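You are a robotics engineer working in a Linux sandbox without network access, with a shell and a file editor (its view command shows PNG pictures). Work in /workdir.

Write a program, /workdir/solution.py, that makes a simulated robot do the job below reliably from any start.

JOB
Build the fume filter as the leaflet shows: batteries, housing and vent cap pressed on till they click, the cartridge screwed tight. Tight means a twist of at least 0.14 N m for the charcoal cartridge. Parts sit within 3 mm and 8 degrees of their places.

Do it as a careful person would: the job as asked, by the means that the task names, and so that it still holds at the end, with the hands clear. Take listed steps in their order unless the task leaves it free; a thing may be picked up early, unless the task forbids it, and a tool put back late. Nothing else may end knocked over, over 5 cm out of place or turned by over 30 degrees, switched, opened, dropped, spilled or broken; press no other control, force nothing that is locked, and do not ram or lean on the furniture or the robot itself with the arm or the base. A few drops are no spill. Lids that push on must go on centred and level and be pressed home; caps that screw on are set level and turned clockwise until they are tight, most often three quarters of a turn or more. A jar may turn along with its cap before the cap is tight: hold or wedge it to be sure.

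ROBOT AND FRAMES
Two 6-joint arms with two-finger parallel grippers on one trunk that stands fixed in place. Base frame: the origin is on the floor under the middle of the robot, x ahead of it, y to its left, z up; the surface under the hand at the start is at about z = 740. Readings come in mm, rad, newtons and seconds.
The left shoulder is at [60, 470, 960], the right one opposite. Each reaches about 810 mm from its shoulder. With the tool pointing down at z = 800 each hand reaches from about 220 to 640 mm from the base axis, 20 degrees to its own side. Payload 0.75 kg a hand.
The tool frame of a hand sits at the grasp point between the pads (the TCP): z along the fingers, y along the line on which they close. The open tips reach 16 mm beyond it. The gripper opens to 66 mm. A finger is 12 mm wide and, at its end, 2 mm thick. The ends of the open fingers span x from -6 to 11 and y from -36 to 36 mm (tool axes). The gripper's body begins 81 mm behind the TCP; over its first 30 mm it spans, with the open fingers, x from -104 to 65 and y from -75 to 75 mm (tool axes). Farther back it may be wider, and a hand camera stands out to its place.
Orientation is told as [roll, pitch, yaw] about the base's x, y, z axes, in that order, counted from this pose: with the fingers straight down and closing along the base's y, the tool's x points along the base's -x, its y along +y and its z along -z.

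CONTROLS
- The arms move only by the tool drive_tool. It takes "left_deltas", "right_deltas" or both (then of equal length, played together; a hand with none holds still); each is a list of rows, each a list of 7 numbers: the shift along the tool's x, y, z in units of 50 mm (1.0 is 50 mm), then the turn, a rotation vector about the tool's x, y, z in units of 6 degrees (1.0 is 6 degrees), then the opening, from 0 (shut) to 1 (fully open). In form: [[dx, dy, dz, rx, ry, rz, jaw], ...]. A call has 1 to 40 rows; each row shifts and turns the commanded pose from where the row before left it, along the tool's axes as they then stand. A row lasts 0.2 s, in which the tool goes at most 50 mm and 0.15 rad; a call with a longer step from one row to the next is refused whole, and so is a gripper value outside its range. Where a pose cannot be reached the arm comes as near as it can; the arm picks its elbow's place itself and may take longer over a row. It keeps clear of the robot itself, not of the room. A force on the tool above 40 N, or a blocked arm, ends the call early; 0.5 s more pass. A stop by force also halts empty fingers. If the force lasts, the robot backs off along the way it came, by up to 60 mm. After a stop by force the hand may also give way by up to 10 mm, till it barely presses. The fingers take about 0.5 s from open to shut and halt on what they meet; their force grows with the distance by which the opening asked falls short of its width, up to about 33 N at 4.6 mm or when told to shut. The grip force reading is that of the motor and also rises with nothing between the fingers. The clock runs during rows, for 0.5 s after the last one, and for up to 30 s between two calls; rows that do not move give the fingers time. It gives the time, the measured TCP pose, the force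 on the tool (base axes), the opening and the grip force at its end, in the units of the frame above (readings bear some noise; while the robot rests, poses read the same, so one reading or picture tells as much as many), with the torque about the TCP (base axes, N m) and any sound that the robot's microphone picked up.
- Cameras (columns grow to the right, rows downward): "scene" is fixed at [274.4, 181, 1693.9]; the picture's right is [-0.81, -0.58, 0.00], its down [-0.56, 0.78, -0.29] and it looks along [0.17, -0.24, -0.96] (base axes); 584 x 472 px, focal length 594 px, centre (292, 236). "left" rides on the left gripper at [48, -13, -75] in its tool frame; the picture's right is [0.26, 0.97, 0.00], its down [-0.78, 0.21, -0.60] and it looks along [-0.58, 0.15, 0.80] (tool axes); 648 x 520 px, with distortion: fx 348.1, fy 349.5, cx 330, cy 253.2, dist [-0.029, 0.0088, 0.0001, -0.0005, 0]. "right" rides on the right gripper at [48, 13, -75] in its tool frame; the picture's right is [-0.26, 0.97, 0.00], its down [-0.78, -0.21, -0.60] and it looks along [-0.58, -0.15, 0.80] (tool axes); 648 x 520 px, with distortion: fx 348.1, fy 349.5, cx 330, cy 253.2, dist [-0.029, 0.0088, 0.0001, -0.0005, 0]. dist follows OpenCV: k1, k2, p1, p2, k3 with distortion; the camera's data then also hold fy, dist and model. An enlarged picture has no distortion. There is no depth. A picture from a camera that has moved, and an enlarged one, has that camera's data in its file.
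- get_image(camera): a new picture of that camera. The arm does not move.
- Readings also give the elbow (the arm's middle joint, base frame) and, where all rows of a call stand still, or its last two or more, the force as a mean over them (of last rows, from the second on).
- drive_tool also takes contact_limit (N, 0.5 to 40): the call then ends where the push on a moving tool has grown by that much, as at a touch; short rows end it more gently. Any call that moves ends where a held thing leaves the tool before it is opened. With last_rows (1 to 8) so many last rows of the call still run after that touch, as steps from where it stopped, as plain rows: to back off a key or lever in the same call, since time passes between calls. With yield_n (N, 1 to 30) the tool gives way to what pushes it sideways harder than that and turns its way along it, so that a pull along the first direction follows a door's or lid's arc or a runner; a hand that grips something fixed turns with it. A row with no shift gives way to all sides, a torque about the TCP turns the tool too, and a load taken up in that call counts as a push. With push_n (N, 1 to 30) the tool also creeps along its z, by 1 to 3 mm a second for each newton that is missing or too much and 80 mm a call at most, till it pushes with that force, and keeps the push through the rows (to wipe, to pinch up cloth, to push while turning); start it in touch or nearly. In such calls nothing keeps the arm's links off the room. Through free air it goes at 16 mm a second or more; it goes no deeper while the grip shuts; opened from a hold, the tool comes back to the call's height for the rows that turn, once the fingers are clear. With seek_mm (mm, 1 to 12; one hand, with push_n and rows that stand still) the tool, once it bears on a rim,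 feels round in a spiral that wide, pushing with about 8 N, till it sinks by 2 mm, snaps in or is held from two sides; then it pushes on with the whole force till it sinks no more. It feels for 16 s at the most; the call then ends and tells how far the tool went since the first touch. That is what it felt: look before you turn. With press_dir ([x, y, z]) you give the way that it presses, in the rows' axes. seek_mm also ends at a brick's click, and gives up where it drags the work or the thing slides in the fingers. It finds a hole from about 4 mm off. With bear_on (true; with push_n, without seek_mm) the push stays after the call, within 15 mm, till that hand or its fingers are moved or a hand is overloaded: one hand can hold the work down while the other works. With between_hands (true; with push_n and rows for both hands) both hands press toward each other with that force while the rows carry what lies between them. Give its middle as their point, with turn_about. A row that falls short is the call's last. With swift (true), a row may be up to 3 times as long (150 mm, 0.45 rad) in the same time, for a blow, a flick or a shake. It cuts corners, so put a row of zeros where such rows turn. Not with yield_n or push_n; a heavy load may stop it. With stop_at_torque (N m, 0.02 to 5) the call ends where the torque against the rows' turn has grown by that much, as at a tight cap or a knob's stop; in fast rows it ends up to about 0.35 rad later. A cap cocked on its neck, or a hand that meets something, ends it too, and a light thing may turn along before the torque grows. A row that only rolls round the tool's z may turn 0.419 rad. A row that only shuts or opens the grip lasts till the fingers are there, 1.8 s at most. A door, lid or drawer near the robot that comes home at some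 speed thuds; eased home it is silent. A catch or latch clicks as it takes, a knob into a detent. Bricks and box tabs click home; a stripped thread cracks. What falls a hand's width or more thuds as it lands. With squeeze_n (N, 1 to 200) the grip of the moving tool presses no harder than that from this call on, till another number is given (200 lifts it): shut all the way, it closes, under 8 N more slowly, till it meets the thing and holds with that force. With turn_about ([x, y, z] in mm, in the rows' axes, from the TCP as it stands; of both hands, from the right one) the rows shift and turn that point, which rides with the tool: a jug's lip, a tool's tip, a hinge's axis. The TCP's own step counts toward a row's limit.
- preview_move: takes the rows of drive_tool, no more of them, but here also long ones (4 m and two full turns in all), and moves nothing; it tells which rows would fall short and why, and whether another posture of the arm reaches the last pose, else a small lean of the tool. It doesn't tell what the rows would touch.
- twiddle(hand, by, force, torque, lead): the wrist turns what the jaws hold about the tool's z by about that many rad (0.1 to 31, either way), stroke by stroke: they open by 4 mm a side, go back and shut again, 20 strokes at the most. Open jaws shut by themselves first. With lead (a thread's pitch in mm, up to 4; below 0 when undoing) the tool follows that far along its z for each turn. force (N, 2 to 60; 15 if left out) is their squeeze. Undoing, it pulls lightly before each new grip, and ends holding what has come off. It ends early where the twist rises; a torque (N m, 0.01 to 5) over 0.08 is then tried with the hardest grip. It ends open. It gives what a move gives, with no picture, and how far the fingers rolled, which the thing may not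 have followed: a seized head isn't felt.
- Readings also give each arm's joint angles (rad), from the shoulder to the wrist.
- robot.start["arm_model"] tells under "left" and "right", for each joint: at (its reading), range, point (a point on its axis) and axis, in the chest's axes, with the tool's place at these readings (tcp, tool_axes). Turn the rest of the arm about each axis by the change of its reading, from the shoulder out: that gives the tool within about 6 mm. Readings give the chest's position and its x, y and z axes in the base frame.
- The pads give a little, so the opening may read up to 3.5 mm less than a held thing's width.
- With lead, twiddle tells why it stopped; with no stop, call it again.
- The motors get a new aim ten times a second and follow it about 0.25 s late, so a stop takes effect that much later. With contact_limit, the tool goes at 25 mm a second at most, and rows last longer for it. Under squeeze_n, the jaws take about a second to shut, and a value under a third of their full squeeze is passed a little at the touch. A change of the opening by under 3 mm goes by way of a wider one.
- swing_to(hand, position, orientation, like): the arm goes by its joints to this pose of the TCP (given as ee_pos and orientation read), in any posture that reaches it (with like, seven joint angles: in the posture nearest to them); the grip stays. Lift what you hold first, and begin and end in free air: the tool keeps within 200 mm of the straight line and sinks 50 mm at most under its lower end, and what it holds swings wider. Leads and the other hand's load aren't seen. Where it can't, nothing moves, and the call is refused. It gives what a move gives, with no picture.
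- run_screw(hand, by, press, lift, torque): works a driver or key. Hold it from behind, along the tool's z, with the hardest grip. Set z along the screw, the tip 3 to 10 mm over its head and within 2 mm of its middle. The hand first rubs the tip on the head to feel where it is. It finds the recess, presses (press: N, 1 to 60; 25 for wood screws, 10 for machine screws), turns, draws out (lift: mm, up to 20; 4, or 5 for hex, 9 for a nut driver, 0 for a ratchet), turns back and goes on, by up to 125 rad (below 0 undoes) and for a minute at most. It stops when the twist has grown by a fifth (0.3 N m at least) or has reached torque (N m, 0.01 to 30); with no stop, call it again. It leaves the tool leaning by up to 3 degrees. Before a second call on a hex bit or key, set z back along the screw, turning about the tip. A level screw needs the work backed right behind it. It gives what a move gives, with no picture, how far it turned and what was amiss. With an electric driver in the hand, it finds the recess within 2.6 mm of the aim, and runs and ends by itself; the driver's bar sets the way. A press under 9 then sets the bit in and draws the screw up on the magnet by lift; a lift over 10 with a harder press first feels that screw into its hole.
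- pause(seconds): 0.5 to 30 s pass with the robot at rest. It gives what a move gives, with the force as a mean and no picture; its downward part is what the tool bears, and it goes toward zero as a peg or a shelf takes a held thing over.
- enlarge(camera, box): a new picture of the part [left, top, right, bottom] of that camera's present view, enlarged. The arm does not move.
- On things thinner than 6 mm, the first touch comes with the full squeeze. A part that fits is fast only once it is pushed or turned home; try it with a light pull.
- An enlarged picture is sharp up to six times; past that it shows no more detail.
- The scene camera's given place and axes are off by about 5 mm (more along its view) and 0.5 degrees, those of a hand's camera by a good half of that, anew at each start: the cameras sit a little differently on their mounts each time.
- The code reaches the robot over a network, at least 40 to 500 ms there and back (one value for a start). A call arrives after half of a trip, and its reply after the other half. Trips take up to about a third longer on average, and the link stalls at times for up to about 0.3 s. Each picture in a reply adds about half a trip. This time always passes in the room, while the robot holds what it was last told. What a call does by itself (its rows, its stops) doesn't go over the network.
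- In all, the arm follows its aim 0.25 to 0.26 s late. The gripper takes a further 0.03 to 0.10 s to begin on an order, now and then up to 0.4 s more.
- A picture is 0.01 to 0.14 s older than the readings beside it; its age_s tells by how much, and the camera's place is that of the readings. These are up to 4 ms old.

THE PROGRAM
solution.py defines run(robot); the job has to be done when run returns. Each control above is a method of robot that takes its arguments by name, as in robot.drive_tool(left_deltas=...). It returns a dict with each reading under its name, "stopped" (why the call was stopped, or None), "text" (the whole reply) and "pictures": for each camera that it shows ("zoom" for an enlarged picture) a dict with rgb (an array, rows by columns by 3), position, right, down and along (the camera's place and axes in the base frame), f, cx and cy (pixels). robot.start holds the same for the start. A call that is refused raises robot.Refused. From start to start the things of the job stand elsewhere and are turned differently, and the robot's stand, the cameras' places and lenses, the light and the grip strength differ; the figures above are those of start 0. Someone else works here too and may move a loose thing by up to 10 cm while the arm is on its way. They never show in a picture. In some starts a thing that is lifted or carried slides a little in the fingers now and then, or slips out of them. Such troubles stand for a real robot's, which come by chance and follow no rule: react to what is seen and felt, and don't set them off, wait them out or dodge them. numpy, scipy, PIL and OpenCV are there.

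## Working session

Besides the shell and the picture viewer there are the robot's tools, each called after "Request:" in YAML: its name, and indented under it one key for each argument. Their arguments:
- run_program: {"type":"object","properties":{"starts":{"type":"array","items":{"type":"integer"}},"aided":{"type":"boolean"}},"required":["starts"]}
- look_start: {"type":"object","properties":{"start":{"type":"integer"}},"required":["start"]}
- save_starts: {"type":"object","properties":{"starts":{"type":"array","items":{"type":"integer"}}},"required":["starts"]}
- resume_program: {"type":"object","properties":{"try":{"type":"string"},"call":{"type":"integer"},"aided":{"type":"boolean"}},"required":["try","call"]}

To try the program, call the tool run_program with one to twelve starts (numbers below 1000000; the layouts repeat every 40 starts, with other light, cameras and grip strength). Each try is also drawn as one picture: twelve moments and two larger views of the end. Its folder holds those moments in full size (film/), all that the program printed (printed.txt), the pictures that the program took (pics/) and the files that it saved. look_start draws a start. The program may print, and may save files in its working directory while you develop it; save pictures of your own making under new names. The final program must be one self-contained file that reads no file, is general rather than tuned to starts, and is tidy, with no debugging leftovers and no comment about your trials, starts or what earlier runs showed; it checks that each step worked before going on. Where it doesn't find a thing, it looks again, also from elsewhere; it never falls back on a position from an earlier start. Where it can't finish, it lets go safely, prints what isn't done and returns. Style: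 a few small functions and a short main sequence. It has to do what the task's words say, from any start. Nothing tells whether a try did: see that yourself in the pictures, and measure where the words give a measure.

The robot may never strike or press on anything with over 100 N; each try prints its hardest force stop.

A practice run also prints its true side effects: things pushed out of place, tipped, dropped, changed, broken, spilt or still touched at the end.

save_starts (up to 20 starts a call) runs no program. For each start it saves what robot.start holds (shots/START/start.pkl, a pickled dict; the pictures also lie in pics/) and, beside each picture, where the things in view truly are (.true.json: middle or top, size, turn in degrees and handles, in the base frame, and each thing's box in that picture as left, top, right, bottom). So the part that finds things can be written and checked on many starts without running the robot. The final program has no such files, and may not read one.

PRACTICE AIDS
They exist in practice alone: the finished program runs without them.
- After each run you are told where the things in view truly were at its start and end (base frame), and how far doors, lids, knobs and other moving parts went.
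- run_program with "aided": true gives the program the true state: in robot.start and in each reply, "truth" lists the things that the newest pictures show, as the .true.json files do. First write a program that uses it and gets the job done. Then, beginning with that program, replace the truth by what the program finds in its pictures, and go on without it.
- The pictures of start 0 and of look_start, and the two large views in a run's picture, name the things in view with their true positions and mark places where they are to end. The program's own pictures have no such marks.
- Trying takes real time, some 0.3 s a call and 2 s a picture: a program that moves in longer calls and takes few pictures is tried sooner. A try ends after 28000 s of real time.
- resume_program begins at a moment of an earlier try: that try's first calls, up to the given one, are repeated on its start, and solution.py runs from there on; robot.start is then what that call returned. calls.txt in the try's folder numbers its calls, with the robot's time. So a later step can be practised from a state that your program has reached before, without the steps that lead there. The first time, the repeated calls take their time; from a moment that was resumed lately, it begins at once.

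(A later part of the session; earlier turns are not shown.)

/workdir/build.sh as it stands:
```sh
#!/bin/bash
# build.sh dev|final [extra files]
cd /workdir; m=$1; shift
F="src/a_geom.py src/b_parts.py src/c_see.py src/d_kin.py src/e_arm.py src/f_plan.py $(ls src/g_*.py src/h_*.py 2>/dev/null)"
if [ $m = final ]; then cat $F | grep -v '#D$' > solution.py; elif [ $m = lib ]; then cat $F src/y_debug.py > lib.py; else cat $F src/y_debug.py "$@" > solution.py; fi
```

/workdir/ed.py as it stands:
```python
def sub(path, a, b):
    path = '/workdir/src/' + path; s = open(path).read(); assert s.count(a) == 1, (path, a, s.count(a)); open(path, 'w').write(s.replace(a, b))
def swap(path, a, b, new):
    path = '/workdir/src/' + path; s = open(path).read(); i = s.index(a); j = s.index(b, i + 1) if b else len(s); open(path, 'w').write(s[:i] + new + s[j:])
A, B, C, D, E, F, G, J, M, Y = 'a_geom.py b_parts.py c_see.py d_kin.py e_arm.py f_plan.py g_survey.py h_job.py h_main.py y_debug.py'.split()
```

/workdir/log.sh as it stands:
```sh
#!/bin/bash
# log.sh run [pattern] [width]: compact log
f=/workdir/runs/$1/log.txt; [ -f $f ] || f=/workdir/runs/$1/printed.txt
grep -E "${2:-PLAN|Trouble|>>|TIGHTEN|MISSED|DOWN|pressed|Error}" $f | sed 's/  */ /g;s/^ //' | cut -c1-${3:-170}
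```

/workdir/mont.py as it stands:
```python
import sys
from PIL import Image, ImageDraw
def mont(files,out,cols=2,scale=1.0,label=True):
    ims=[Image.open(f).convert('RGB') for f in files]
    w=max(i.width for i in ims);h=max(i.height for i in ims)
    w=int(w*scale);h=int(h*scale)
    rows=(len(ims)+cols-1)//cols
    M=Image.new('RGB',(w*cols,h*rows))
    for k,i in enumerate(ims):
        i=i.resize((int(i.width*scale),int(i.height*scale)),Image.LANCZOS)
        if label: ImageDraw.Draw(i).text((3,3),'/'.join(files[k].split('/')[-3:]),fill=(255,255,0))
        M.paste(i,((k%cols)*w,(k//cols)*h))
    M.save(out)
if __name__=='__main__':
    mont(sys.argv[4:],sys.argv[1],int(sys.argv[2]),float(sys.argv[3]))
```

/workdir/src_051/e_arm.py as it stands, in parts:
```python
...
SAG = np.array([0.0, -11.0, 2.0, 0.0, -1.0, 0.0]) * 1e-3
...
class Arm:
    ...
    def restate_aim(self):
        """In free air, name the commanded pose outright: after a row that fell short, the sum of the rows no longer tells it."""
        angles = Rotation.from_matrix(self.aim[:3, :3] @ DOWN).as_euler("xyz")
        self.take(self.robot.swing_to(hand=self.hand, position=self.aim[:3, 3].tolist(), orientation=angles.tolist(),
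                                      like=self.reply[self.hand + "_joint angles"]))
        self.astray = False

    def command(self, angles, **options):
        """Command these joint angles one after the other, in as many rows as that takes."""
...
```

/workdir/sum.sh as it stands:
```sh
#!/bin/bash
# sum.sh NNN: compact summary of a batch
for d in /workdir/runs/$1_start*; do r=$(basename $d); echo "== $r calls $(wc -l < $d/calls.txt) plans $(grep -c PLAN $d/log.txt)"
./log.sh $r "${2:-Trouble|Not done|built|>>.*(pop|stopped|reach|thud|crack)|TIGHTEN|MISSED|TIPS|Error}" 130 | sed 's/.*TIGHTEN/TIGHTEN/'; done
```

Request:
resume_program:
  try: "051_start99"
  call: 164
  aided: true

```text
start 99: the program ran to its end; ended at 307 s after 9 calls; force stops 0; side effects: none; picture: runs/054_start99/film.png
truly, at the start (base frame, mm): filter chassis middle [435.0, -7.0, 750.0], turned -78.0 degrees; filter fan middle [289.0, 238.0, 750.0], turned -22.0 degrees; dust filter middle [318.0, 90.0, 750.0], turned 173.0 degrees; battery pack middle [412.0, 223.0, 751.0], turned -37.0 degrees; battery pack middle [557.0, -140.0, 751.0], turned -111.0 degrees; filter housing middle [468.0, 150.0, 760.0], turned -177.0 degrees; charcoal cartridge middle [481.0, 307.0, 768.0], turned -18.0 degrees; vent cap middle [309.0, 22.0, 752.0], turned -29.0 degrees; pouring gate middle [430.0, 403.0, 749.0], turned -70.0 degrees; locating cone middle [338.0, 387.0, 748.0], turned 90.0 degrees; locating cone middle [350.0, 441.0, 748.0], turned 90.0 degrees; printed tram middle [438.0, 475.0, 751.0], turned -98.0 degrees; parting bed middle [533.0, 455.0, 751.0], turned -87.0 degrees; filter leaflet middle [713.0, 136.0, 873.0], turned -87.0 degrees; locating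 cone middle [338.0, 495.0, 748.0], turned 90.0 degrees
truly, at the end (base frame, mm): filter chassis middle [403.0, -79.0, 750.0], turned -78.0 degrees; dust filter middle [318.0, 90.0, 750.0], turned 173.0 degrees; filter housing middle [402.0, -71.0, 771.0], turned 103.0 degrees; vent cap middle [309.0, 22.0, 752.0], turned -29.0 degrees; locating cone middle [338.0, 387.0, 748.0], turned 90.0 degrees; scrap tray middle [496.0, -505.0, 753.0], turned 0.0 degrees; thumb nut middle [436.0, -715.0, 794.0], turned -90.0 degrees; locating cone middle [350.0, 441.0, 748.0], turned 90.0 degrees; filter leaflet middle [713.0, 136.0, 873.0], turned -87.0 degrees; printed tram middle [438.0, 475.0, 751.0], turned -98.0 degrees; parting bed middle [533.0, 455.0, 751.0], turned -87.0 degrees; vat wall middle [436.0, -805.0, 780.0], turned -90.0 degrees; seal frame middle [436.0, -805.0, 762.0], turned -90.0 degrees; new film middle [436.0, -805.0, 753.0], turned -90.0 degrees; vat foot middle [436.0, -805.0, 765.0], turned -90.0 degrees
sag [ 7.   1.7 -1.  -2.3  0.7  1.9] aim [270.9 459.9 956.8] read [271.7 459.6 958.4]
read [269.9 461.5 955.2] [-0.002, -0.438, 0.0, 2.354, 0.047, 1.222, 0.01]
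read [269.8 461.5 955.2] [-0.002, -0.438, 0.0, 2.354, 0.047, 1.222, 0.01]
read [269.6 461.5 954.9] [-0.002, -0.436, 0.0, 2.356, 0.047, 1.222, 0.01]
before [ -4.6   1.3 -13.7] aim [ -2.3 -11.2   4.3] [ 7.   1.7 -1.  -2.3  0.7  1.9]
after [ -3.8   0.9 -14.7] aim [ -2.3 -11.2   4.3] [ 7.   1.7 -1.  -2.3  0.7  1.9]
```

```bash
cd /workdir; python - <<'E'
from ed import *
sub(E,'''        self.astray = False

    def command''','''        self.sag, self.astray = SAG.copy(), False

    def command''')
E
./build.sh dev; cp -r src src_055
```

```text
(no output)
```

Request:
run_program:
  starts: [125,126,127,128,129,131,133,134,135,136,137,138]
  aided: true

```text
start 125: the program ran to its end; ended at 655 s after 358 calls; force stops 0; side effects: none; picture: runs/055_start125/film.png
truly, at the start (base frame, mm): filter chassis middle [405.0, 26.0, 750.0], turned -177.0 degrees; filter fan middle [360.0, 108.0, 750.0], turned -7.0 degrees; dust filter middle [501.0, 174.0, 750.0], turned -68.0 degrees; battery pack middle [518.0, -98.0, 751.0], turned -9.0 degrees; battery pack middle [418.0, -103.0, 751.0], turned 68.0 degrees; filter housing middle [506.0, 289.0, 760.0], turned 76.0 degrees; charcoal cartridge middle [320.0, -78.0, 768.0], turned -65.0 degrees; vent cap middle [535.0, -8.0, 752.0], turned -1.0 degrees; locating cone middle [338.0, 387.0, 748.0], turned 90.0 degrees; pouring gate middle [430.0, 403.0, 749.0], turned -70.0 degrees; locating cone middle [350.0, 441.0, 748.0], turned 90.0 degrees; filter leaflet middle [710.0, 118.0, 873.0], turned -92.0 degrees
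truly, at the end (base frame, mm): filter chassis middle [398.0, 35.0, 750.0], turned -178.0 degrees; filter housing middle [398.0, 35.0, 771.0], turned -178.0 degrees; charcoal cartridge middle [398.0, 35.0, 812.0], turned -39.0 degrees; vent cap middle [398.0, 35.0, 846.0], turned -20.0 degrees; locating cone middle [338.0, 495.0, 748.0], turned 90.0 degrees; locating cone middle [350.0, 441.0, 748.0], turned 90.0 degrees; locating cone middle [338.0, 387.0, 748.0], turned 90.0 degrees; printed tram middle [438.0, 475.0, 751.0], turned -98.0 degrees; scrap tray middle [496.0, -505.0, 753.0], turned 0.0 degrees; pouring gate middle [430.0, 403.0, 749.0], turned -70.0 degrees; thumb nut middle [436.0, -715.0, 794.0], turned -90.0 degrees; parting bed middle [533.0, 455.0, 751.0], turned -87.0 degrees; vat wall middle [436.0, -805.0, 780.0], turned -90.0 degrees; seal frame middle [436.0, -805.0, 762.0], turned -90.0 degrees; new film middle [436.0, -805.0, 753.0], turned -90.0 degrees; vat foot middle [436.0, -805.0, 765.0], turned -90.0 degrees
The fume filter is built.

start 126: the program ran to its end; ended at 631 s after 364 calls; force stops 0; side effects: none; picture: runs/055_start126/film.png
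truly, at the start (base frame, mm): filter chassis middle [389.0, 25.0, 750.0], turned 3.0 degrees; filter fan middle [525.0, 80.0, 750.0], turned 37.0 degrees; dust filter middle [374.0, 204.0, 750.0], turned -128.0 degrees; battery pack middle [450.0, -179.0, 751.0], turned 152.0 degrees; battery pack middle [531.0, -21.0, 751.0], turned 67.0 degrees; filter housing middle [549.0, 215.0, 760.0], turned -111.0 degrees; charcoal cartridge middle [339.0, -145.0, 768.0], turned 31.0 degrees; vent cap middle [443.0, -103.0, 752.0], turned -98.0 degrees; locating cone middle [338.0, 337.0, 748.0], turned 90.0 degrees; locating cone middle [350.0, 391.0, 748.0], turned 90.0 degrees; locating cone middle [338.0, 445.0, 748.0], turned 90.0 degrees; printed tram middle [438.0, 425.0, 751.0], turned -98.0 degrees; parting bed middle [533.0, 405.0, 751.0], turned -87.0 degrees
truly, at the end (base frame, mm): filter chassis middle [388.0, 23.0, 750.0], turned 3.0 degrees; filter housing middle [388.0, 23.0, 771.0], turned 3.0 degrees; charcoal cartridge middle [388.0, 23.0, 812.0], turned 33.0 degrees; vent cap middle [388.0, 23.0, 846.0], turned -65.0 degrees; locating cone middle [338.0, 445.0, 748.0], turned 90.0 degrees; locating cone middle [350.0, 391.0, 748.0], turned 90.0 degrees; locating cone middle [338.0, 337.0, 748.0], turned 90.0 degrees; printed tram middle [438.0, 425.0, 751.0], turned -98.0 degrees; pouring gate middle [430.0, 353.0, 749.0], turned -70.0 degrees; scrap tray middle [496.0, -555.0, 753.0], turned 0.0 degrees; parting bed middle [533.0, 405.0, 751.0], turned -87.0 degrees
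Trouble: the right arm fell short: stopped in row 6 (right hand): the held thing left the tool; the commanded pose is now the measured one
The fume filter is built.

start 127: the program ran to its end; ended at 675 s after 359 calls; force stops 0; side effects: none; picture: runs/055_start127/film.png
truly, at the start (base frame, mm): filter chassis middle [430.0, -38.0, 750.0], turned 106.0 degrees; filter fan middle [442.0, -212.0, 750.0], turned 40.0 degrees; dust filter middle [463.0, 168.0, 750.0], turned -141.0 degrees; battery pack middle [537.0, -207.0, 751.0], turned 29.0 degrees; battery pack middle [319.0, -96.0, 751.0], turned -125.0 degrees; filter housing middle [583.0, 104.0, 760.0], turned 41.0 degrees; charcoal cartridge middle [551.0, -13.0, 768.0], turned 31.0 degrees; vent cap middle [564.0, -123.0, 752.0], turned 21.0 degrees; locating cone middle [388.0, 237.0, 748.0], turned 90.0 degrees; locating cone middle [400.0, 291.0, 748.0], turned 90.0 degrees; pouring gate middle [480.0, 253.0, 749.0], turned -70.0 degrees; locating cone middle [388.0, 345.0, 748.0], turned 90.0 degrees; printed tram middle [488.0, 325.0, 751.0], turned -98.0 degrees; parting bed middle [583.0, 305.0, 751.0], turned -87.0 degrees
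truly, at the end (base frame, mm): filter chassis middle [428.0, -41.0, 750.0], turned 105.0 degrees; dust filter middle [428.0, -42.0, 843.0], turned -126.0 degrees; filter housing middle [428.0, -41.0, 771.0], turned 105.0 degrees; charcoal cartridge middle [428.0, -41.0, 812.0], turned 71.0 degrees; vent cap middle [428.0, -41.0, 846.0], turned 60.0 degrees; locating cone middle [388.0, 345.0, 748.0], turned 90.0 degrees; locating cone middle [400.0, 291.0, 748.0], turned 90.0 degrees; scrap tray middle [546.0, -655.0, 753.0], turned 0.0 degrees; printed tram middle [488.0, 325.0, 751.0], turned -98.0 degrees; locating cone middle [388.0, 237.0, 748.0], turned 90.0 degrees
The fume filter is built.

start 128: the program ran to its end; ended at 891 s after 417 calls; force stops 0; side effects: none; picture: runs/055_start128/film.png
truly, at the start (base frame, mm): filter chassis middle [411.0, -20.0, 750.0], turned -97.0 degrees; filter fan middle [437.0, -165.0, 750.0], turned 81.0 degrees; dust filter middle [397.0, 111.0, 750.0], turned -49.0 degrees; battery pack middle [535.0, -72.0, 751.0], turned 170.0 degrees; battery pack middle [388.0, -248.0, 751.0], turned -179.0 degrees; filter housing middle [565.0, 125.0, 760.0], turned 78.0 degrees; charcoal cartridge middle [559.0, -203.0, 768.0], turned 80.0 degrees; vent cap middle [296.0, -33.0, 752.0], turned -15.0 degrees; locating cone middle [338.0, 287.0, 748.0], turned 90.0 degrees; pouring gate middle [430.0, 303.0, 749.0], turned -70.0 degrees; locating cone middle [350.0, 341.0, 748.0], turned 90.0 degrees; printed tram middle [438.0, 375.0, 751.0], turned -98.0 degrees; locating cone middle [338.0, 395.0, 748.0], turned 90.0 degrees; parting bed middle [533.0, 355.0, 751.0], turned -87.0 degrees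; filter leaflet middle [733.0, -28.0, 873.0], turned -87.0 degrees
truly, at the end (base frame, mm): filter chassis middle [381.0, -55.0, 750.0], turned -98.0 degrees; dust filter middle [381.0, -55.0, 843.0], turned -55.0 degrees; filter housing middle [381.0, -55.0, 771.0], turned 82.0 degrees; charcoal cartridge middle [381.0, -55.0, 812.0], turned 48.0 degrees; vent cap middle [381.0, -55.0, 846.0], turned 82.0 degrees; locating cone middle [338.0, 395.0, 748.0], turned 90.0 degrees; locating cone middle [350.0, 341.0, 748.0], turned 90.0 degrees; printed tram middle [438.0, 375.0, 751.0], turned -98.0 degrees; locating cone middle [338.0, 287.0, 748.0], turned 90.0 degrees; pouring gate middle [430.0, 303.0, 749.0], turned -70.0 degrees; short mould wall middle [319.0, 755.0, 773.0], turned -90.0 degrees; scrap tray middle [496.0, -605.0, 753.0], turned 0.0 degrees; short mould wall middle [365.0, 755.0, 773.0], turned -90.0 degrees; parting bed middle [533.0, 355.0, 751.0], turned -87.0 degrees; thumb nut middle [436.0, -815.0, 794.0], turned -90.0 degrees; long mould wall middle [411.0, 755.0, 773.0], turned -90.0 degrees
The fume filter is built.

start 129: the program ran to its end; ended at 798 s after 430 calls; force stops 0; side effects: none; picture: runs/055_start129/film.png
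truly, at the start (base frame, mm): filter chassis middle [341.0, 7.0, 750.0], turned -2.0 degrees; filter fan middle [492.0, 234.0, 750.0], turned -162.0 degrees; dust filter middle [399.0, 208.0, 750.0], turned -4.0 degrees; battery pack middle [539.0, -87.0, 751.0], turned 111.0 degrees; battery pack middle [461.0, -114.0, 751.0], turned 88.0 degrees; filter housing middle [499.0, 62.0, 760.0], turned 65.0 degrees; charcoal cartridge middle [340.0, -166.0, 768.0], turned 64.0 degrees; vent cap middle [528.0, -245.0, 752.0], turned -54.0 degrees; locating cone middle [338.0, 287.0, 748.0], turned 90.0 degrees; pouring gate middle [430.0, 303.0, 749.0], turned -70.0 degrees; locating cone middle [350.0, 341.0, 748.0], turned 90.0 degrees; printed tram middle [438.0, 375.0, 751.0], turned -98.0 degrees; locating cone middle [338.0, 395.0, 748.0], turned 90.0 degrees; parting bed middle [533.0, 355.0, 751.0], turned -87.0 degrees; filter leaflet middle [751.0, 70.0, 873.0], turned -91.0 degrees
truly, at the end (base frame, mm): filter chassis middle [341.0, 5.0, 750.0], turned -5.0 degrees; filter housing middle [341.0, 5.0, 771.0], turned 176.0 degrees; charcoal cartridge middle [341.0, 5.0, 812.0], turned 146.0 degrees; vent cap middle [341.0, 5.0, 846.0], turned -5.0 degrees; locating cone middle [338.0, 395.0, 748.0], turned 90.0 degrees; locating cone middle [350.0, 341.0, 748.0], turned 90.0 degrees; locating cone middle [338.0, 287.0, 748.0], turned 90.0 degrees; printed tram middle [438.0, 375.0, 751.0], turned -98.0 degrees; pouring gate middle [430.0, 303.0, 749.0], turned -70.0 degrees; scrap tray middle [496.0, -605.0, 753.0], turned 0.0 degrees; parting bed middle [533.0, 355.0, 751.0], turned -87.0 degrees; thumb nut middle [436.0, -815.0, 794.0], turned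 -90.0 degrees
Trouble: the right arm fell short: stopped in row 10 (right hand): the held thing left the tool; the commanded pose is now the measured one
Trouble: the cartridge slid down in the fingers
Trouble: the vent cap is not where it was
The fume filter is built.

start 131: the program ran to its end; ended at 768 s after 436 calls; force stops 0; side effects: none; picture: runs/055_start131/film.png
truly, at the start (base frame, mm): filter chassis middle [475.0, -57.0, 750.0], turned 87.0 degrees; filter fan middle [317.0, 146.0, 750.0], turned 102.0 degrees; dust filter middle [382.0, 259.0, 750.0], turned 69.0 degrees; battery pack middle [425.0, 111.0, 751.0], turned 179.0 degrees; battery pack middle [456.0, -183.0, 751.0], turned 15.0 degrees; filter housing middle [499.0, 139.0, 760.0], turned -78.0 degrees; charcoal cartridge middle [351.0, -56.0, 768.0], turned -53.0 degrees; vent cap middle [361.0, -180.0, 752.0], turned 116.0 degrees; filter leaflet middle [691.0, 22.0, 873.0], turned -101.0 degrees; locating cone middle [288.0, 337.0, 748.0], turned 90.0 degrees; pouring gate middle [380.0, 353.0, 749.0], turned -70.0 degrees; locating cone middle [300.0, 391.0, 748.0], turned 90.0 degrees
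truly, at the end (base frame, mm): filter chassis middle [435.0, -61.0, 750.0], turned 83.0 degrees; dust filter middle [435.0, -61.0, 843.0], turned 20.0 degrees; filter housing middle [435.0, -61.0, 771.0], turned -97.0 degrees; charcoal cartridge middle [435.0, -61.0, 812.0], turned -97.0 degrees; vent cap middle [435.0, -61.0, 846.0], turned 128.0 degrees; scrap tray middle [446.0, -555.0, 753.0], turned 0.0 degrees; printed tram middle [388.0, 425.0, 751.0], turned -98.0 degrees; locating cone middle [288.0, 337.0, 748.0], turned 90.0 degrees; pouring gate middle [380.0, 353.0, 749.0], turned -70.0 degrees; parting bed middle [483.0, 405.0, 751.0], turned -87.0 degrees; thumb nut middle [386.0, -765.0, 794.0], turned -90.0 degrees; mould leaflet middle [667.0, 600.0, 873.0], turned -90.0 degrees; vat wall middle [386.0, -855.0, 780.0], turned -90.0 degrees
Trouble: the chassis is not where it was
Trouble: the right arm fell short: stopped in row 7 (right hand): the held thing left the tool; the commanded pose is now the measured one
The fume filter is built.

start 133: the program ran to its end; ended at 643 s after 345 calls; force stops 0; side effects: none; picture: runs/055_start133/film.png
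truly, at the start (base frame, mm): filter chassis middle [330.0, -1.0, 750.0], turned 129.0 degrees; filter fan middle [458.0, 105.0, 750.0], turned 88.0 degrees; dust filter middle [297.0, 144.0, 750.0], turned -94.0 degrees; battery pack middle [453.0, -65.0, 751.0], turned -62.0 degrees; battery pack middle [556.0, -146.0, 751.0], turned -134.0 degrees; filter housing middle [565.0, -17.0, 760.0], turned 97.0 degrees; charcoal cartridge middle [443.0, -139.0, 768.0], turned 168.0 degrees; vent cap middle [299.0, -158.0, 752.0], turned 63.0 degrees; locating cone middle [338.0, 287.0, 748.0], turned 90.0 degrees; pouring gate middle [430.0, 303.0, 749.0], turned -70.0 degrees; locating cone middle [350.0, 341.0, 748.0], turned 90.0 degrees; printed tram middle [438.0, 375.0, 751.0], turned -98.0 degrees; locating cone middle [338.0, 395.0, 748.0], turned 90.0 degrees; filter leaflet middle [752.0, -44.0, 873.0], turned -92.0 degrees; parting bed middle [533.0, 355.0, 751.0], turned -87.0 degrees
truly, at the end (base frame, mm): filter chassis middle [328.0, -6.0, 750.0], turned 126.0 degrees; dust filter middle [327.0, -6.0, 843.0], turned -107.0 degrees; filter housing middle [328.0, -6.0, 771.0], turned 126.0 degrees; charcoal cartridge middle [328.0, -6.0, 812.0], turned -178.0 degrees; vent cap middle [328.0, -6.0, 846.0], turned 81.0 degrees; locating cone middle [338.0, 395.0, 748.0], turned 90.0 degrees; locating cone middle [350.0, 341.0, 748.0], turned 90.0 degrees; printed tram middle [438.0, 375.0, 751.0], turned -98.0 degrees; locating cone middle [338.0, 287.0, 748.0], turned 90.0 degrees; pouring gate middle [430.0, 303.0, 749.0], turned -70.0 degrees; scrap tray middle [496.0, -605.0, 753.0], turned 0.0 degrees; parting bed middle [533.0, 355.0, 751.0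], turned -87.0 degrees
The fume filter is built.

start 134: the program ran to its end; ended at 703 s after 374 calls; force stops 0; side effects: none; picture: runs/055_start134/film.png
truly, at the start (base frame, mm): filter chassis middle [382.0, 24.0, 750.0], turned -177.0 degrees; filter fan middle [541.0, -62.0, 750.0], turned -71.0 degrees; dust filter middle [370.0, 118.0, 750.0], turned -10.0 degrees; battery pack middle [412.0, -77.0, 751.0], turned 23.0 degrees; battery pack middle [286.0, -201.0, 751.0], turned 60.0 degrees; filter housing middle [477.0, 174.0, 760.0], turned 73.0 degrees; charcoal cartridge middle [516.0, -160.0, 768.0], turned -149.0 degrees; vent cap middle [370.0, -154.0, 752.0], turned 121.0 degrees; locating cone middle [338.0, 287.0, 748.0], turned 90.0 degrees; pouring gate middle [430.0, 303.0, 749.0], turned -70.0 degrees; locating cone middle [350.0, 341.0, 748.0], turned 90.0 degrees; printed tram middle [438.0, 375.0, 751.0], turned -98.0 degrees; locating cone middle [338.0, 395.0, 748.0], turned 90.0 degrees; parting bed middle [533.0, 355.0, 751.0], turned -87.0 degrees
truly, at the end (base frame, mm): filter chassis middle [381.0, 25.0, 750.0], turned -176.0 degrees; filter housing middle [381.0, 25.0, 771.0], turned -176.0 degrees; charcoal cartridge middle [381.0, 25.0, 812.0], turned -140.0 degrees; vent cap middle [381.0, 25.0, 846.0], turned 116.0 degrees; locating cone middle [338.0, 395.0, 748.0], turned 90.0 degrees; locating cone middle [350.0, 341.0, 748.0], turned 90.0 degrees; printed tram middle [438.0, 375.0, 751.0], turned -98.0 degrees; locating cone middle [338.0, 287.0, 748.0], turned 90.0 degrees; pouring gate middle [430.0, 303.0, 749.0], turned -70.0 degrees; scrap tray middle [496.0, -605.0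, 753.0], turned 0.0 degrees; parting bed middle [533.0, 355.0, 751.0], turned -87.0 degrees
The fume filter is built.

start 135: the program ran to its end; ended at 811 s after 388 calls; force stops 0; side effects: none; picture: runs/055_start135/film.png
truly, at the start (base frame, mm): filter chassis middle [488.0, 9.0, 750.0], turned -11.0 degrees; filter fan middle [378.0, 201.0, 750.0], turned 72.0 degrees; dust filter middle [360.0, 119.0, 750.0], turned 96.0 degrees; battery pack middle [294.0, 18.0, 751.0], turned -110.0 degrees; battery pack middle [350.0, -66.0, 751.0], turned 118.0 degrees; filter housing middle [504.0, 230.0, 760.0], turned 40.0 degrees; charcoal cartridge middle [526.0, -139.0, 768.0], turned -71.0 degrees; vent cap middle [509.0, 107.0, 752.0], turned -114.0 degrees; locating cone middle [338.0, 387.0, 748.0], turned 90.0 degrees; pouring gate middle [430.0, 403.0, 749.0], turned -70.0 degrees; locating cone middle [350.0, 441.0, 748.0], turned 90.0 degrees; scrap tray middle [496.0, -505.0, 753.0], turned 0.0 degrees; filter leaflet middle [737.0, 135.0, 873.0], turned -83.0 degrees
truly, at the end (base frame, mm): filter chassis middle [368.0, 46.0, 750.0], turned -11.0 degrees; filter housing middle [368.0, 46.0, 771.0], turned -11.0 degrees; charcoal cartridge middle [368.0, 46.0, 812.0], turned 2.0 degrees; vent cap middle [368.0, 46.0, 846.0], turned -125.0 degrees; locating cone middle [338.0, 495.0, 748.0], turned 90.0 degrees; locating cone middle [350.0, 441.0, 748.0], turned 90.0 degrees; locating cone middle [338.0, 387.0, 748.0], turned 90.0 degrees; printed tram middle [438.0, 475.0, 751.0], turned -98.0 degrees; scrap tray middle [496.0, -505.0, 753.0], turned 0.0 degrees; pouring gate middle [430.0, 403.0, 749.0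], turned -70.0 degrees; thumb nut middle [436.0, -715.0, 794.0], turned -90.0 degrees; parting bed middle [533.0, 455.0, 751.0], turned -87.0 degrees; vat wall middle [436.0, -805.0, 780.0], turned -90.0 degrees; seal frame middle [436.0, -805.0, 762.0], turned -90.0 degrees; new film middle [436.0, -805.0, 753.0], turned -90.0 degrees; vat foot middle [436.0, -805.0, 765.0], turned -90.0 degrees
The fume filter is built.

start 136: the program ran to its end; ended at 803 s after 414 calls; force stops 0; side effects: none; picture: runs/055_start136/film.png
truly, at the start (base frame, mm): filter chassis middle [519.0, 30.0, 750.0], turned 162.0 degrees; filter fan middle [281.0, 134.0, 750.0], turned -135.0 degrees; dust filter middle [455.0, 128.0, 750.0], turned -47.0 degrees; battery pack middle [285.0, -6.0, 751.0], turned -57.0 degrees; battery pack middle [385.0, 118.0, 751.0], turned -145.0 degrees; filter housing middle [532.0, 214.0, 760.0], turned -85.0 degrees; charcoal cartridge middle [270.0, -80.0, 768.0], turned 149.0 degrees; vent cap middle [428.0, -68.0, 752.0], turned 0.0 degrees; locating cone middle [338.0, 387.0, 748.0], turned 90.0 degrees; pouring gate middle [430.0, 403.0, 749.0], turned -70.0 degrees; locating cone middle [350.0, 441.0, 748.0], turned 90.0 degrees
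truly, at the end (base frame, mm): filter chassis middle [409.0, 74.0, 750.0], turned 158.0 degrees; filter housing middle [409.0, 74.0, 771.0], turned -22.0 degrees; charcoal cartridge middle [409.0, 74.0, 812.0], turned -164.0 degrees; vent cap middle [409.0, 74.0, 846.0], turned 0.0 degrees; locating cone middle [338.0, 495.0, 748.0], turned 90.0 degrees; locating cone middle [350.0, 441.0, 748.0], turned 90.0 degrees; locating cone middle [338.0, 387.0, 748.0], turned 90.0 degrees; printed tram middle [438.0, 475.0, 751.0], turned -98.0 degrees; scrap tray middle [496.0, -505.0, 753.0], turned 0.0 degrees; pouring gate middle [430.0, 403.0, 749.0], turned -70.0 degrees; parting bed middle [533.0, 455.0, 751.0], turned -87.0 degrees; vat wall middle [436.0, -805.0, 780.0], turned -90.0 degrees; seal frame middle [436.0, -805.0, 762.0], turned -90.0 degrees; new film middle [436.0, -805.0, 753.0], turned -90.0 degrees; vat foot middle [436.0, -805.0, 765.0], turned -90.0 degrees
The fume filter is built.

start 137: the program ran to its end; ended at 763 s after 430 calls; force stops 0; side effects: none; picture: runs/055_start137/film.png
truly, at the start (base frame, mm): filter chassis middle [446.0, -118.0, 750.0], turned 9.0 degrees; filter fan middle [322.0, 156.0, 750.0], turned -75.0 degrees; dust filter middle [521.0, 199.0, 750.0], turned 98.0 degrees; battery pack middle [310.0, -134.0, 751.0], turned -118.0 degrees; battery pack middle [294.0, -32.0, 751.0], turned 75.0 degrees; filter housing middle [512.0, 50.0, 760.0], turned 91.0 degrees; charcoal cartridge middle [406.0, 96.0, 768.0], turned 8.0 degrees; vent cap middle [409.0, -235.0, 752.0], turned -149.0 degrees; locating cone middle [338.0, 287.0, 748.0], turned 90.0 degrees; pouring gate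 middle [430.0, 303.0, 749.0], turned -70.0 degrees; locating cone middle [350.0, 341.0, 748.0], turned 90.0 degrees; printed tram middle [438.0, 375.0, 751.0], turned -98.0 degrees; locating cone middle [338.0, 395.0, 748.0], turned 90.0 degrees; parting bed middle [533.0, 355.0, 751.0], turned -87.0 degrees; filter leaflet middle [730.0, 25.0, 873.0], turned -92.0 degrees
truly, at the end (base frame, mm): filter chassis middle [445.0, -119.0, 750.0], turned 8.0 degrees; dust filter middle [445.0, -118.0, 843.0], turned 39.0 degrees; filter housing middle [445.0, -119.0, 771.0], turned 8.0 degrees; charcoal cartridge middle [445.0, -119.0, 812.0], turned -50.0 degrees; vent cap middle [445.0, -119.0, 846.0], turned -81.0 degrees; locating cone middle [338.0, 395.0, 748.0], turned 90.0 degrees; locating cone middle [350.0, 341.0, 748.0], turned 90.0 degrees; locating cone middle [338.0, 287.0, 748.0], turned 90.0 degrees; printed tram middle [438.0, 375.0, 751.0], turned -98.0 degrees; pouring gate middle [430.0, 303.0, 749.0], turned -70.0 degrees; scrap tray middle [496.0, -605.0, 753.0], turned 0.0 degrees; parting bed middle [533.0, 355.0, 751.0], turned -87.0 degrees
The fume filter is built.

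start 138: the program ran to its end; ended at 665 s after 375 calls; force stops 0; side effects: none; picture: runs/055_start138/film.png
truly, at the start (base frame, mm): filter chassis middle [484.0, 69.0, 750.0], turned 133.0 degrees; filter fan middle [320.0, 1.0, 750.0], turned -68.0 degrees; dust filter middle [485.0, 224.0, 750.0], turned 64.0 degrees; battery pack middle [513.0, -57.0, 751.0], turned 14.0 degrees; battery pack middle [461.0, -137.0, 751.0], turned 5.0 degrees; filter housing middle [352.0, 310.0, 760.0], turned 171.0 degrees; charcoal cartridge middle [328.0, 156.0, 768.0], turned -54.0 degrees; vent cap middle [446.0, -71.0, 752.0], turned -82.0 degrees; pouring gate middle [430.0, 403.0, 749.0], turned -70.0 degrees; locating cone middle [338.0, 387.0, 748.0], turned 90.0 degrees; locating cone middle [350.0, 441.0, 748.0], turned 90.0 degrees; printed tram middle [438.0, 475.0, 751.0], turned -98.0 degrees; parting bed middle [533.0, 455.0, 751.0], turned -87.0 degrees; locating cone middle [338.0, 495.0, 748.0], turned 90.0 degrees; filter leaflet middle [738.0, 131.0, 873.0], turned -83.0 degrees
truly, at the end (base frame, mm): filter chassis middle [429.0, 54.0, 750.0], turned 133.0 degrees; filter housing middle [429.0, 54.0, 771.0], turned 133.0 degrees; charcoal cartridge middle [429.0, 54.0, 812.0], turned -59.0 degrees; vent cap middle [429.0, 54.0, 846.0], turned -47.0 degrees; locating cone middle [338.0, 495.0, 748.0], turned 90.0 degrees; locating cone middle [350.0, 441.0, 748.0], turned 90.0 degrees; locating cone middle [338.0, 387.0, 748.0], turned 90.0 degrees; printed tram middle [438.0, 475.0, 751.0], turned -98.0 degrees; scrap tray middle [496.0, -505.0, 753.0], turned 0.0 degrees; pouring gate middle [430.0, 403.0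, 749.0], turned -70.0 degrees; thumb nut middle [436.0, -715.0, 794.0], turned -90.0 degrees; parting bed middle [533.0, 455.0, 751.0], turned -87.0 degrees; vat wall middle [436.0, -805.0, 780.0], turned -90.0 degrees; seal frame middle [436.0, -805.0, 762.0], turned -90.0 degrees; new film middle [436.0, -805.0, 753.0], turned -90.0 degrees; vat foot middle [436.0, -805.0, 765.0], turned -90.0 degrees
Trouble: the chassis is not where it was
The fume filter is built.
```

```bash
cd /workdir; ./sum.sh 055; for s in 129 131 138; do echo == $s; grep -B7 -A9 "^Trouble: the \(chassis\|vent\|cartridge\)" runs/055_start$s/log.txt | cut -c1-190 | grep -v "found \(dust\|batt\|fan\|hous\)"; done
```

```text
== 055_start125 calls 358 plans 8
MISSED
TIGHTEN ['0.46', '0.61'] [3.7, -6.1, 12.4] 48.3
TIPS True -1.4
The fume filter is built.
== 055_start126 calls 364 plans 9
>> 138.5 right ['stopped in row 6 (right hand): the held thing left the tool; the commanded pose is now the measured one']
Trouble: the right arm fell short: stopped in row 6 (right hand): the held thing left the tool; the commanded pose is now the meas
TIGHTEN ['0.42', '0.43'] [7.7, 10.1, 12.9] 49.2
TIPS True -1.4
The fume filter is built.
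== 055_start127 calls 359 plans 9
TIGHTEN ['0.42', '0.70'] [1.8, 1.7, 9.0] 48.4
TIPS True -1.9
The fume filter is built.
== 055_start128 calls 417 plans 9
MISSED
TIGHTEN ['0.40', '0.42'] [0.2, 0.5, 9.4] 49.2
TIPS True -1.3
The fume filter is built.
== 055_start129 calls 430 plans 12
>> 277.5 right ['stopped in row 10 (right hand): the held thing left the tool; the commanded pose is now the measured one']
Trouble: the right arm fell short: stopped in row 10 (right hand): the held thing left the tool; the commanded pose is now the mea
Trouble: the cartridge slid down in the fingers
TIGHTEN ['0.36', '0.51'] [-0.2, -2.8, 8.9] 48.3
#129Trouble: the vent cap is not where it was
TIPS True -2.0
The fume filter is built.
== 055_start131 calls 436 plans 12
#68Trouble: the chassis is not where it was
>> 382.4 right ['stopped in row 7 (right hand): the held thing left the tool; the commanded pose is now the measured one']
Trouble: the right arm fell short: stopped in row 7 (right hand): the held thing left the tool; the commanded pose is now the meas
TIGHTEN ['0.48', '0.69'] [3.3, 0.9, 11.6] 48.8
TIPS True -1.0
The fume filter is built.
== 055_start133 calls 345 plans 8
TIGHTEN ['0.36', '0.76'] [1.3, 2.9, 10.4] 48.6
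>> 502.9 right ["right hand out of reach, approached as far as the arm can: row 1 (row 1: the arm can't take that pose from this p
TIPS True -1.6
The fume filter is built.
== 055_start134 calls 374 plans 8
MISSED
MISSED
MISSED
TIGHTEN ['0.50', '0.64'] [2.8, -4.5, 10.7] 48.2
TIPS True -1.6
The fume filter is built.
== 055_start135 calls 388 plans 10
TIGHTEN ['0.56', '0.70'] [-0.3, 0.9, 7.5] 49.0
TIPS True -1.3
The fume filter is built.
== 055_start136 calls 414 plans 10
0.08 0.06 0.07 0.05 >> 461.9 left ['heard: pop']
TIPS True -0.4
TIGHTEN ['0.37', '0.47'] [6.8, -9.0, 11.5] 48.4
TIPS True -1.4
The fume filter is built.
== 055_start137 calls 430 plans 11
TIGHTEN ['0.67', '0.74'] [3.1, 2.0, 12.0] 48.9
TIPS True -2.1
The fume filter is built.
== 055_start138 calls 375 plans 10
#1Trouble: the chassis is not where it was
TIGHTEN ['0.57', '0.65'] [2.5, -4.1, 11.4] 49.1
TIPS True -1.2
The fume filter is built.
== 129
    reach cartridge 41.0 [0.1 2.9 6.2 | 0.8 0.1 0.1]
  #72      sight cartridge 0.78 moved [0.1 -0.4 0.0 | 0.0 0.0 0.0] slack [5.2 -2.6 -1.7 | -1.4 0.5 4.9]
    reach cartridge 41.0 [0.8 1.0 0.6 | 0.2 -0.0 -0.1]
  #73      sight cartridge 0.76 moved [-0.2 0.7 0.0 | 0.0 0.0 0.0] slack [5.2 -2.6 -1.7 | -1.3 0.7 4.9]
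    reach cartridge 0 [-0.2 -0.5 0.9 | -0.1 0.2 -0.1]
    gripped 48.2 19.7
  #74      held cartridge 0.69 change [-0.5 0.3 -16.0 | -0.0 0.1 -0.2] width 45.3
Trouble: the cartridge slid down in the fingers
TRUTH 182 chas 341,8,0 y-2; fan 341,8,11 y177; dust 399,208,0 y-4; batt 386,6,11 y178; batt 296,9,11 y-2 TILT1; hous 341,8,11 y178; cart 441,-152,-10 y53 TILT90; vent 528,-245,0 y-54;
      found chassis (0, 0.0) 1.31 [345.7 10.1 740.0 | 0.0 0.0 -2.6] 0
      found vent cap (0, 0.0) 1.59 [530.4 -247.9 740.0 | 0.0 0.0 -9.3] 0
      found cartridge (1, 0.0) 1.10 [444.4 -152.9 740.0 | 0.0 0.0 -37.6] 25
PLAN cartridge 3.1R0/50(1.5,2.1)[444,-152>290,-200] False 182
  #75      sight cartridge 0.82 moved [0.2 0.7 0.0 | 0.0 0.0 -0.1] slack [4.3 -3.2 -1.7 | -1.4 0.5 4.9]
  #76      sight cartridge 0.78 moved [-0.5 -0.0 0.0 | 0.0 0.0 -0.0] slack [4.3 -3.2 -1.7 | -1.4 0.5 4.9]
    reach cartridge 41.0 [-0.1 0.1 -1.7 | -0.0 0.0 0.0]
== 131
== 138
```

```bash
cd /workdir; for s in 129 131 138; do echo == $s; grep -B5 -A9 "Trouble: the \(chassis\|vent\)" runs/055_start$s/log.txt | cut -c1-190 | grep -v "found \(dust\|batt\|fan\|hous\)"; done; echo; grep -B3 -A4 MISSED runs/055_start134/log.txt | cut -c1-160; grep -B8 -A8 "out of reach" runs/055_start133/log.txt | cut -c1-260
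```

```text
== 129
  #128      lie dust filter 0.99 [0.1 -0.1 -1.8 | -0.2 0.8 0.1]
TRUTH 376 chas 341,5,0 y-5; fan 341,4,11 y175; dust 341,5,93 y-11; batt 386,1,11 y176; batt 297,8,11 y-4 TILT1; hous 341,5,11 y176; cart 341,5,43 y146; vent 528,-245,0 y-54;
      found chassis (0, 0.0) 1.38 [345.7 7.1 740.0 | 0.0 0.0 -5.3] 1
      found vent cap (0, 0.0) 1.58 [530.4 -247.9 740.0 | 0.0 0.0 -9.4] 0
PLAN vent cap 0.4R16/50(1.6,1.4) True 376
  #129Trouble: the vent cap is not where it was
TRUTH 380 chas 341,5,0 y-5; fan 341,4,11 y175; dust 341,5,93 y-11; batt 386,1,11 y176; batt 297,8,11 y-4 TILT1; hous 341,5,11 y176; cart 341,5,43 y146; vent 533,-171,0 y-57;
      found chassis (0, 0.0) 1.38 [345.7 7.1 740.0 | 0.0 0.0 -5.3] 0
      found vent cap (0, 0.0) 1.60 [536.3 -172.8 740.0 | 0.0 0.0 -12.6] 75
PLAN vent cap 0.6R16/50(1.4,1.4) True 380
  #130      sight vent cap 1.00 moved [0.5 1.8 0.0 | 0.0 0.0 0.0] slack [5.3 -3.4 -1.3 | -2.2 0.7 4.8]
  #131      sight vent cap 1.00 moved [-0.5 -0.0 0.0 | 0.0 0.0 -0.0] slack [5.3 -3.4 -1.6 | -2.2 0.6 4.8]
    reach vent cap 23 [-1.0 5.0 -3.1 | 0.2 0.1 -0.1]
  #132      sight vent cap 1.00 moved [0.3 0.2 0.0 | 0.0 0.0 0.1] slack [5.3 -3.4 -1.8 | -2.2 0.6 4.8]
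    reach vent cap 23 [-1.6 0.9 -2.1 | 0.0 0.2 0.0]
== 131
  #65      sight housing 0.76 moved [0.1 0.0 0.0 | 0.0 0.0 0.0] slack [0.4 -5.6 -1.1 | 0.4 0.6 0.0]
    reach housing 0 [-0.4 -0.3 0.7 | -0.1 0.2 0.2]
    gripped 54.8 33.3
  #66      held housing 0.77 change [-0.1 0.1 0.1 | 0.2 0.2 -0.2] width 54.8
  #67      held housing 0.65 change [-0.1 -0.1 -0.0 | -0.1 0.1 -0.1] width 54.8
  #68Trouble: the chassis is not where it was
TRUTH 189 chas 435,-60,0 y85; fan 435,-60,11 y175; dust 382,259,0 y69; batt 431,-105,11 y85 TILT1; batt 439,-15,11 y85; hous 439,-60,106 y-95 TILT1; cart 255,-33,0 y-54; vent 361,-180,0 y116
  #69      held housing 0.81 change [-0.1 0.0 0.0 | 0.0 -0.0 -0.0] width 54.8
    set down [1.7 1.7 0.6 | 0.4 -0.3 -0.0] [-4.2, 6.3, 8.7]
TRUTH 201 chas 435,-60,0 y85; fan 435,-60,11 y175; dust 382,259,0 y69; batt 431,-105,11 y85 TILT1; batt 439,-15,11 y85; hous 342,6,0 y-90; cart 255,-33,0 y-54; vent 361,-180,0 y116;
      found chassis (0, 0.0) 1.32 [434.8 -67.9 740.0 | 0.0 0.0 85.3] 1
      found vent cap (0, 0.0) 1.48 [359.6 -189.1 740.0 | 0.0 0.0 4.1] 0
      found cartridge (0, 0.0) 1.42 [253.0 -40.6 740.0 | 0.0 0.0 1.2] 0
== 138
      found vent cap (0, 0.0) 1.38 [457.0 -74.8 740.0 | 0.0 0.0 -14.9] 
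      found cartridge (0, 0.0) 1.34 [336.6 153.2 740.0 | 0.0 0.0 1.0] 
PLAN chassis 3.0L16/47(1.1,1.5) SLIDES[494,65>464,125] False 3
  #1Trouble: the chassis is not where it was
TRUTH 9 chas 430,53,0 y133; fan 320,1,0 y-68; dust 485,224,0 y64; batt 513,-57,0 y14; batt 461,-137,0 y5; hous 352,310,0 y171; cart 328,156,0 y-54; vent 446,-71,0 y-82;
      found chassis (0, 0.0) 1.43 [440.3 49.6 740.0 | 0.0 0.0 -46.6] 57
      found vent cap (0, 0.0) 1.37 [457.0 -74.8 740.0 | 0.0 0.0 -14.9] 0
      found cartridge (0, 0.0) 1.29 [336.6 153.3 740.0 | 0.0 0.0 0.7] 0

  #34      sight chassis 0.58 moved [-0.1 0.2 0.0 | 0.0 0.0 0.0] slack [3.2 -1.8 -1.7 | -1.6 -2.5 1.0]
    DOWN battery [1.5 2.9 6.0 | 0.9 1.9 0.4] [-5.4, -9.1, 7.9]
    PULL 14.0 [5.5, 8.8, -1.6]
    MISSED
  #35      held battery 0.98 change [-0.1 0.0 0.0 | 0.0 0.1 0.0] width 39.2
  #36      sight chassis 0.58 moved [0.2 -0.8 0.0 | 0.0 0.0 0.0] slack [3.2 -1.8 -1.8 | -1.7 -2.5 1.2]
    line_up [-1.0 0.8 7.8 | -0.0 0.0 0.3]
  #37      held battery 0.99 change [0.1 -0.0 -0.0 | 0.0 0.0 0.0] width 39.2
--
  #58      sight chassis 0.67 moved [-0.1 -0.2 0.0 | 0.0 0.0 0.0] slack [2.9 -2.5 -3.0 | -1.8 -2.0 0.1]
    DOWN battery [1.7 1.7 8.0 | 0.3 -0.6 -0.0] [-0.2, 1.5, 14.3]
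    PULL 14.400000000000091 [-1.8, -4.0, -2.4]
    MISSED
  #59      held battery 0.97 change [0.0 0.0 -0.0 | -0.0 0.0 -0.0] width 38.9
  #60      sight chassis 0.67 moved [-0.1 -0.3 0.0 | 0.0 0.0 0.0] slack [2.9 -2.5 -3.1 | -1.8 -2.0 -0.0]
    line_up [0.1 -0.4 13.0 | -0.1 -0.0 0.0]
  #61      held battery 0.93 change [-0.0 -0.0 -0.0 | -0.0 0.0 0.0] width 38.9
  #62      sight chassis 0.69 moved [0.3 0.5 0.0 | 0.0 0.0 0.0] slack [2.9 -2.5 -3.1 | -1.8 -2.0 -0.0]
    DOWN battery [0.5 1.2 7.2 | 0.4 -0.1 0.1] [-0.8, -2.2, 14.4]
    PULL 12.899999999999977 [1.7, 1.2, -2.2]
    MISSED
  #63      held battery 0.98 change [-0.0 0.0 -0.0 | -0.0 0.1 0.0] width 38.9
  #64      sight chassis 0.68 moved [-0.1 -1.0 0.0 | 0.0 0.0 0.0] slack [2.9 -2.5 -3.2 | -1.8 -2.1 -0.1]
    line_up [0.2 0.4 11.5 | -0.2 0.0 -0.2]
  #65      held battery 0.89 change [-0.0 -0.0 0.0 | -0.0 0.1 0.0] width 38.9
  #91      lie cartridge 0.80 [0.2 0.0 -0.7 | 1.1 0.2 -0.2]
  #92      sight chassis 0.72 moved [-0.1 -0.2 0.0 | 0.0 0.0 -0.1] slack [7.8 -6.8 -2.0 | -1.6 1.5 -2.9]
  #93      lie cartridge 0.80 [-0.1 -0.3 -0.3 | 0.6 0.2 -0.2]
    centre [-0.5 -0.1 1.3 | 0.2 0.0 -0.0]
 0.14 0.29 0.24 0.32  stroke [1.3, 5.3, 2.7] 48.7
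  #94      sight chassis 0.58 moved [-0.4 -0.4 0.0 | 0.0 0.0 -0.3] slack [7.8 -6.8 -1.9 | -1.3 0.9 -2.9]
  #95      lie cartridge 0.56 [0.0 -0.1 -0.3 | -0.2 -0.1 -0.4]
 0.36 0.76  TIGHTEN ['0.36', '0.76'] [1.3, 2.9, 10.4] 48.6
      >> 502.9 right ["right hand out of reach, approached as far as the arm can: row 1 (row 1: the arm can't take that pose from this posture; short by 0.0 mm and 0.07 rad)"]
TRUTH 275 chas 328,-6,0 y126; fan 327,-7,11 y36; dust 297,144,0 y-94; batt 354,-43,12 y-53; batt 301,30,11 y-54; hous 328,-6,11 y126; cart 328,-6,43 y-178; vent 299,-158,0 y63;
      found chassis (0, 0.0) 1.16 [332.0 -9.0 740.0 | 0.0 0.0 126.8] 2
      found dust filter (0, 0.0) 1.59 [300.7 141.8 740.0 | 0.0 0.0 0.1] 0
      found vent cap (0, 0.0) 1.43 [303.1 -162.7 740.0 | 0.0 0.0 18.5] 0
PLAN dust filter 0.3L8/34(2.0,1.2) True 275
  #96      sight dust filter 0.87 moved [0.3 -0.7 0.0 | 0.0 0.0 0.0] slack [0.1 -8.8 2.0 | -2.0 -1.5 -1.0]
  #97      sight dust filter 0.87 moved [-0.0 0.3 0.0 | 0.0 0.0 0.0] slack [0.1 -8.8 2.4 | -2.0 -1.6 -1.0]
    reach dust filter 16 [2.0 -1.9 -0.2 | -0.1 -0.2 -0.3]
```

```bash
cd /workdir; cat runs/04[4-9]_*/log.txt runs/05*/log.txt | grep -o "heard: [a-z ,]*" | sort | uniq -c; for d in runs/055_*; do echo -n "$d "; grep -o "snap" $d/log.txt | wc -l; done; python mont.py m.png 2 0.8 runs/055_start131/d067* runs/055_start131/d068*; grep -B14 "#66 " runs/055_start131/log.txt | cut -c1-170
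```

```text
      2 heard: pop
    200 heard: snap
runs/055_start125 3
runs/055_start126 4
runs/055_start127 4
runs/055_start128 4
runs/055_start129 4
runs/055_start131 4
runs/055_start133 4
runs/055_start134 4
runs/055_start135 4
runs/055_start136 5
runs/055_start137 4
runs/055_start138 4
      found vent cap (0, 0.0) 1.48 [359.6 -189.1 740.0 | 0.0 0.0 4.1] 0
      found cartridge (0, 0.0) 1.47 [253.0 -40.6 740.0 | 0.0 0.0 1.7] 0
PLAN housing 4.1L40/56(1.6,1.0) True 165
  #59      sight chassis 0.59 moved [1.2 0.2 0.0 | 0.0 0.0 0.0] slack [0.1 -6.6 -1.5 | 0.2 -0.3 0.1]
  #60      sight chassis 0.71 moved [-0.4 0.2 0.0 | 0.0 0.0 0.0] slack [0.1 -6.6 -1.3 | 0.1 -0.3 -0.0]
  #61      sight chassis 0.72 moved [0.2 -0.0 0.0 | 0.0 0.0 0.0] slack [0.1 -6.6 -1.3 | 0.0 -0.4 0.0]
  #62      sight housing 0.88 moved [-0.6 0.3 0.0 | 0.0 0.0 0.0] slack [0.4 -5.6 -1.0 | 0.3 0.1 0.1]
  #63      sight housing 0.85 moved [-0.3 0.0 0.0 | 0.0 0.0 0.0] slack [0.4 -5.6 -1.1 | 0.3 0.1 0.1]
    reach housing 37 [0.7 -1.1 -0.3 | -0.4 0.0 0.2]
  #64      sight housing 0.77 moved [0.9 0.0 0.0 | 0.0 0.0 0.0] slack [0.4 -5.6 -1.3 | 0.3 0.5 0.1]
    reach housing 0 [3.0 -0.7 0.3 | -0.4 -0.4 -0.1]
  #65      sight housing 0.76 moved [0.1 0.0 0.0 | 0.0 0.0 0.0] slack [0.4 -5.6 -1.1 | 0.4 0.6 0.0]
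    reach housing 0 [-0.4 -0.3 0.7 | -0.1 0.2 0.2]
    gripped 54.8 33.3
  #66      held housing 0.77 change [-0.1 0.1 0.1 | 0.2 0.2 -0.2] width 54.8
```

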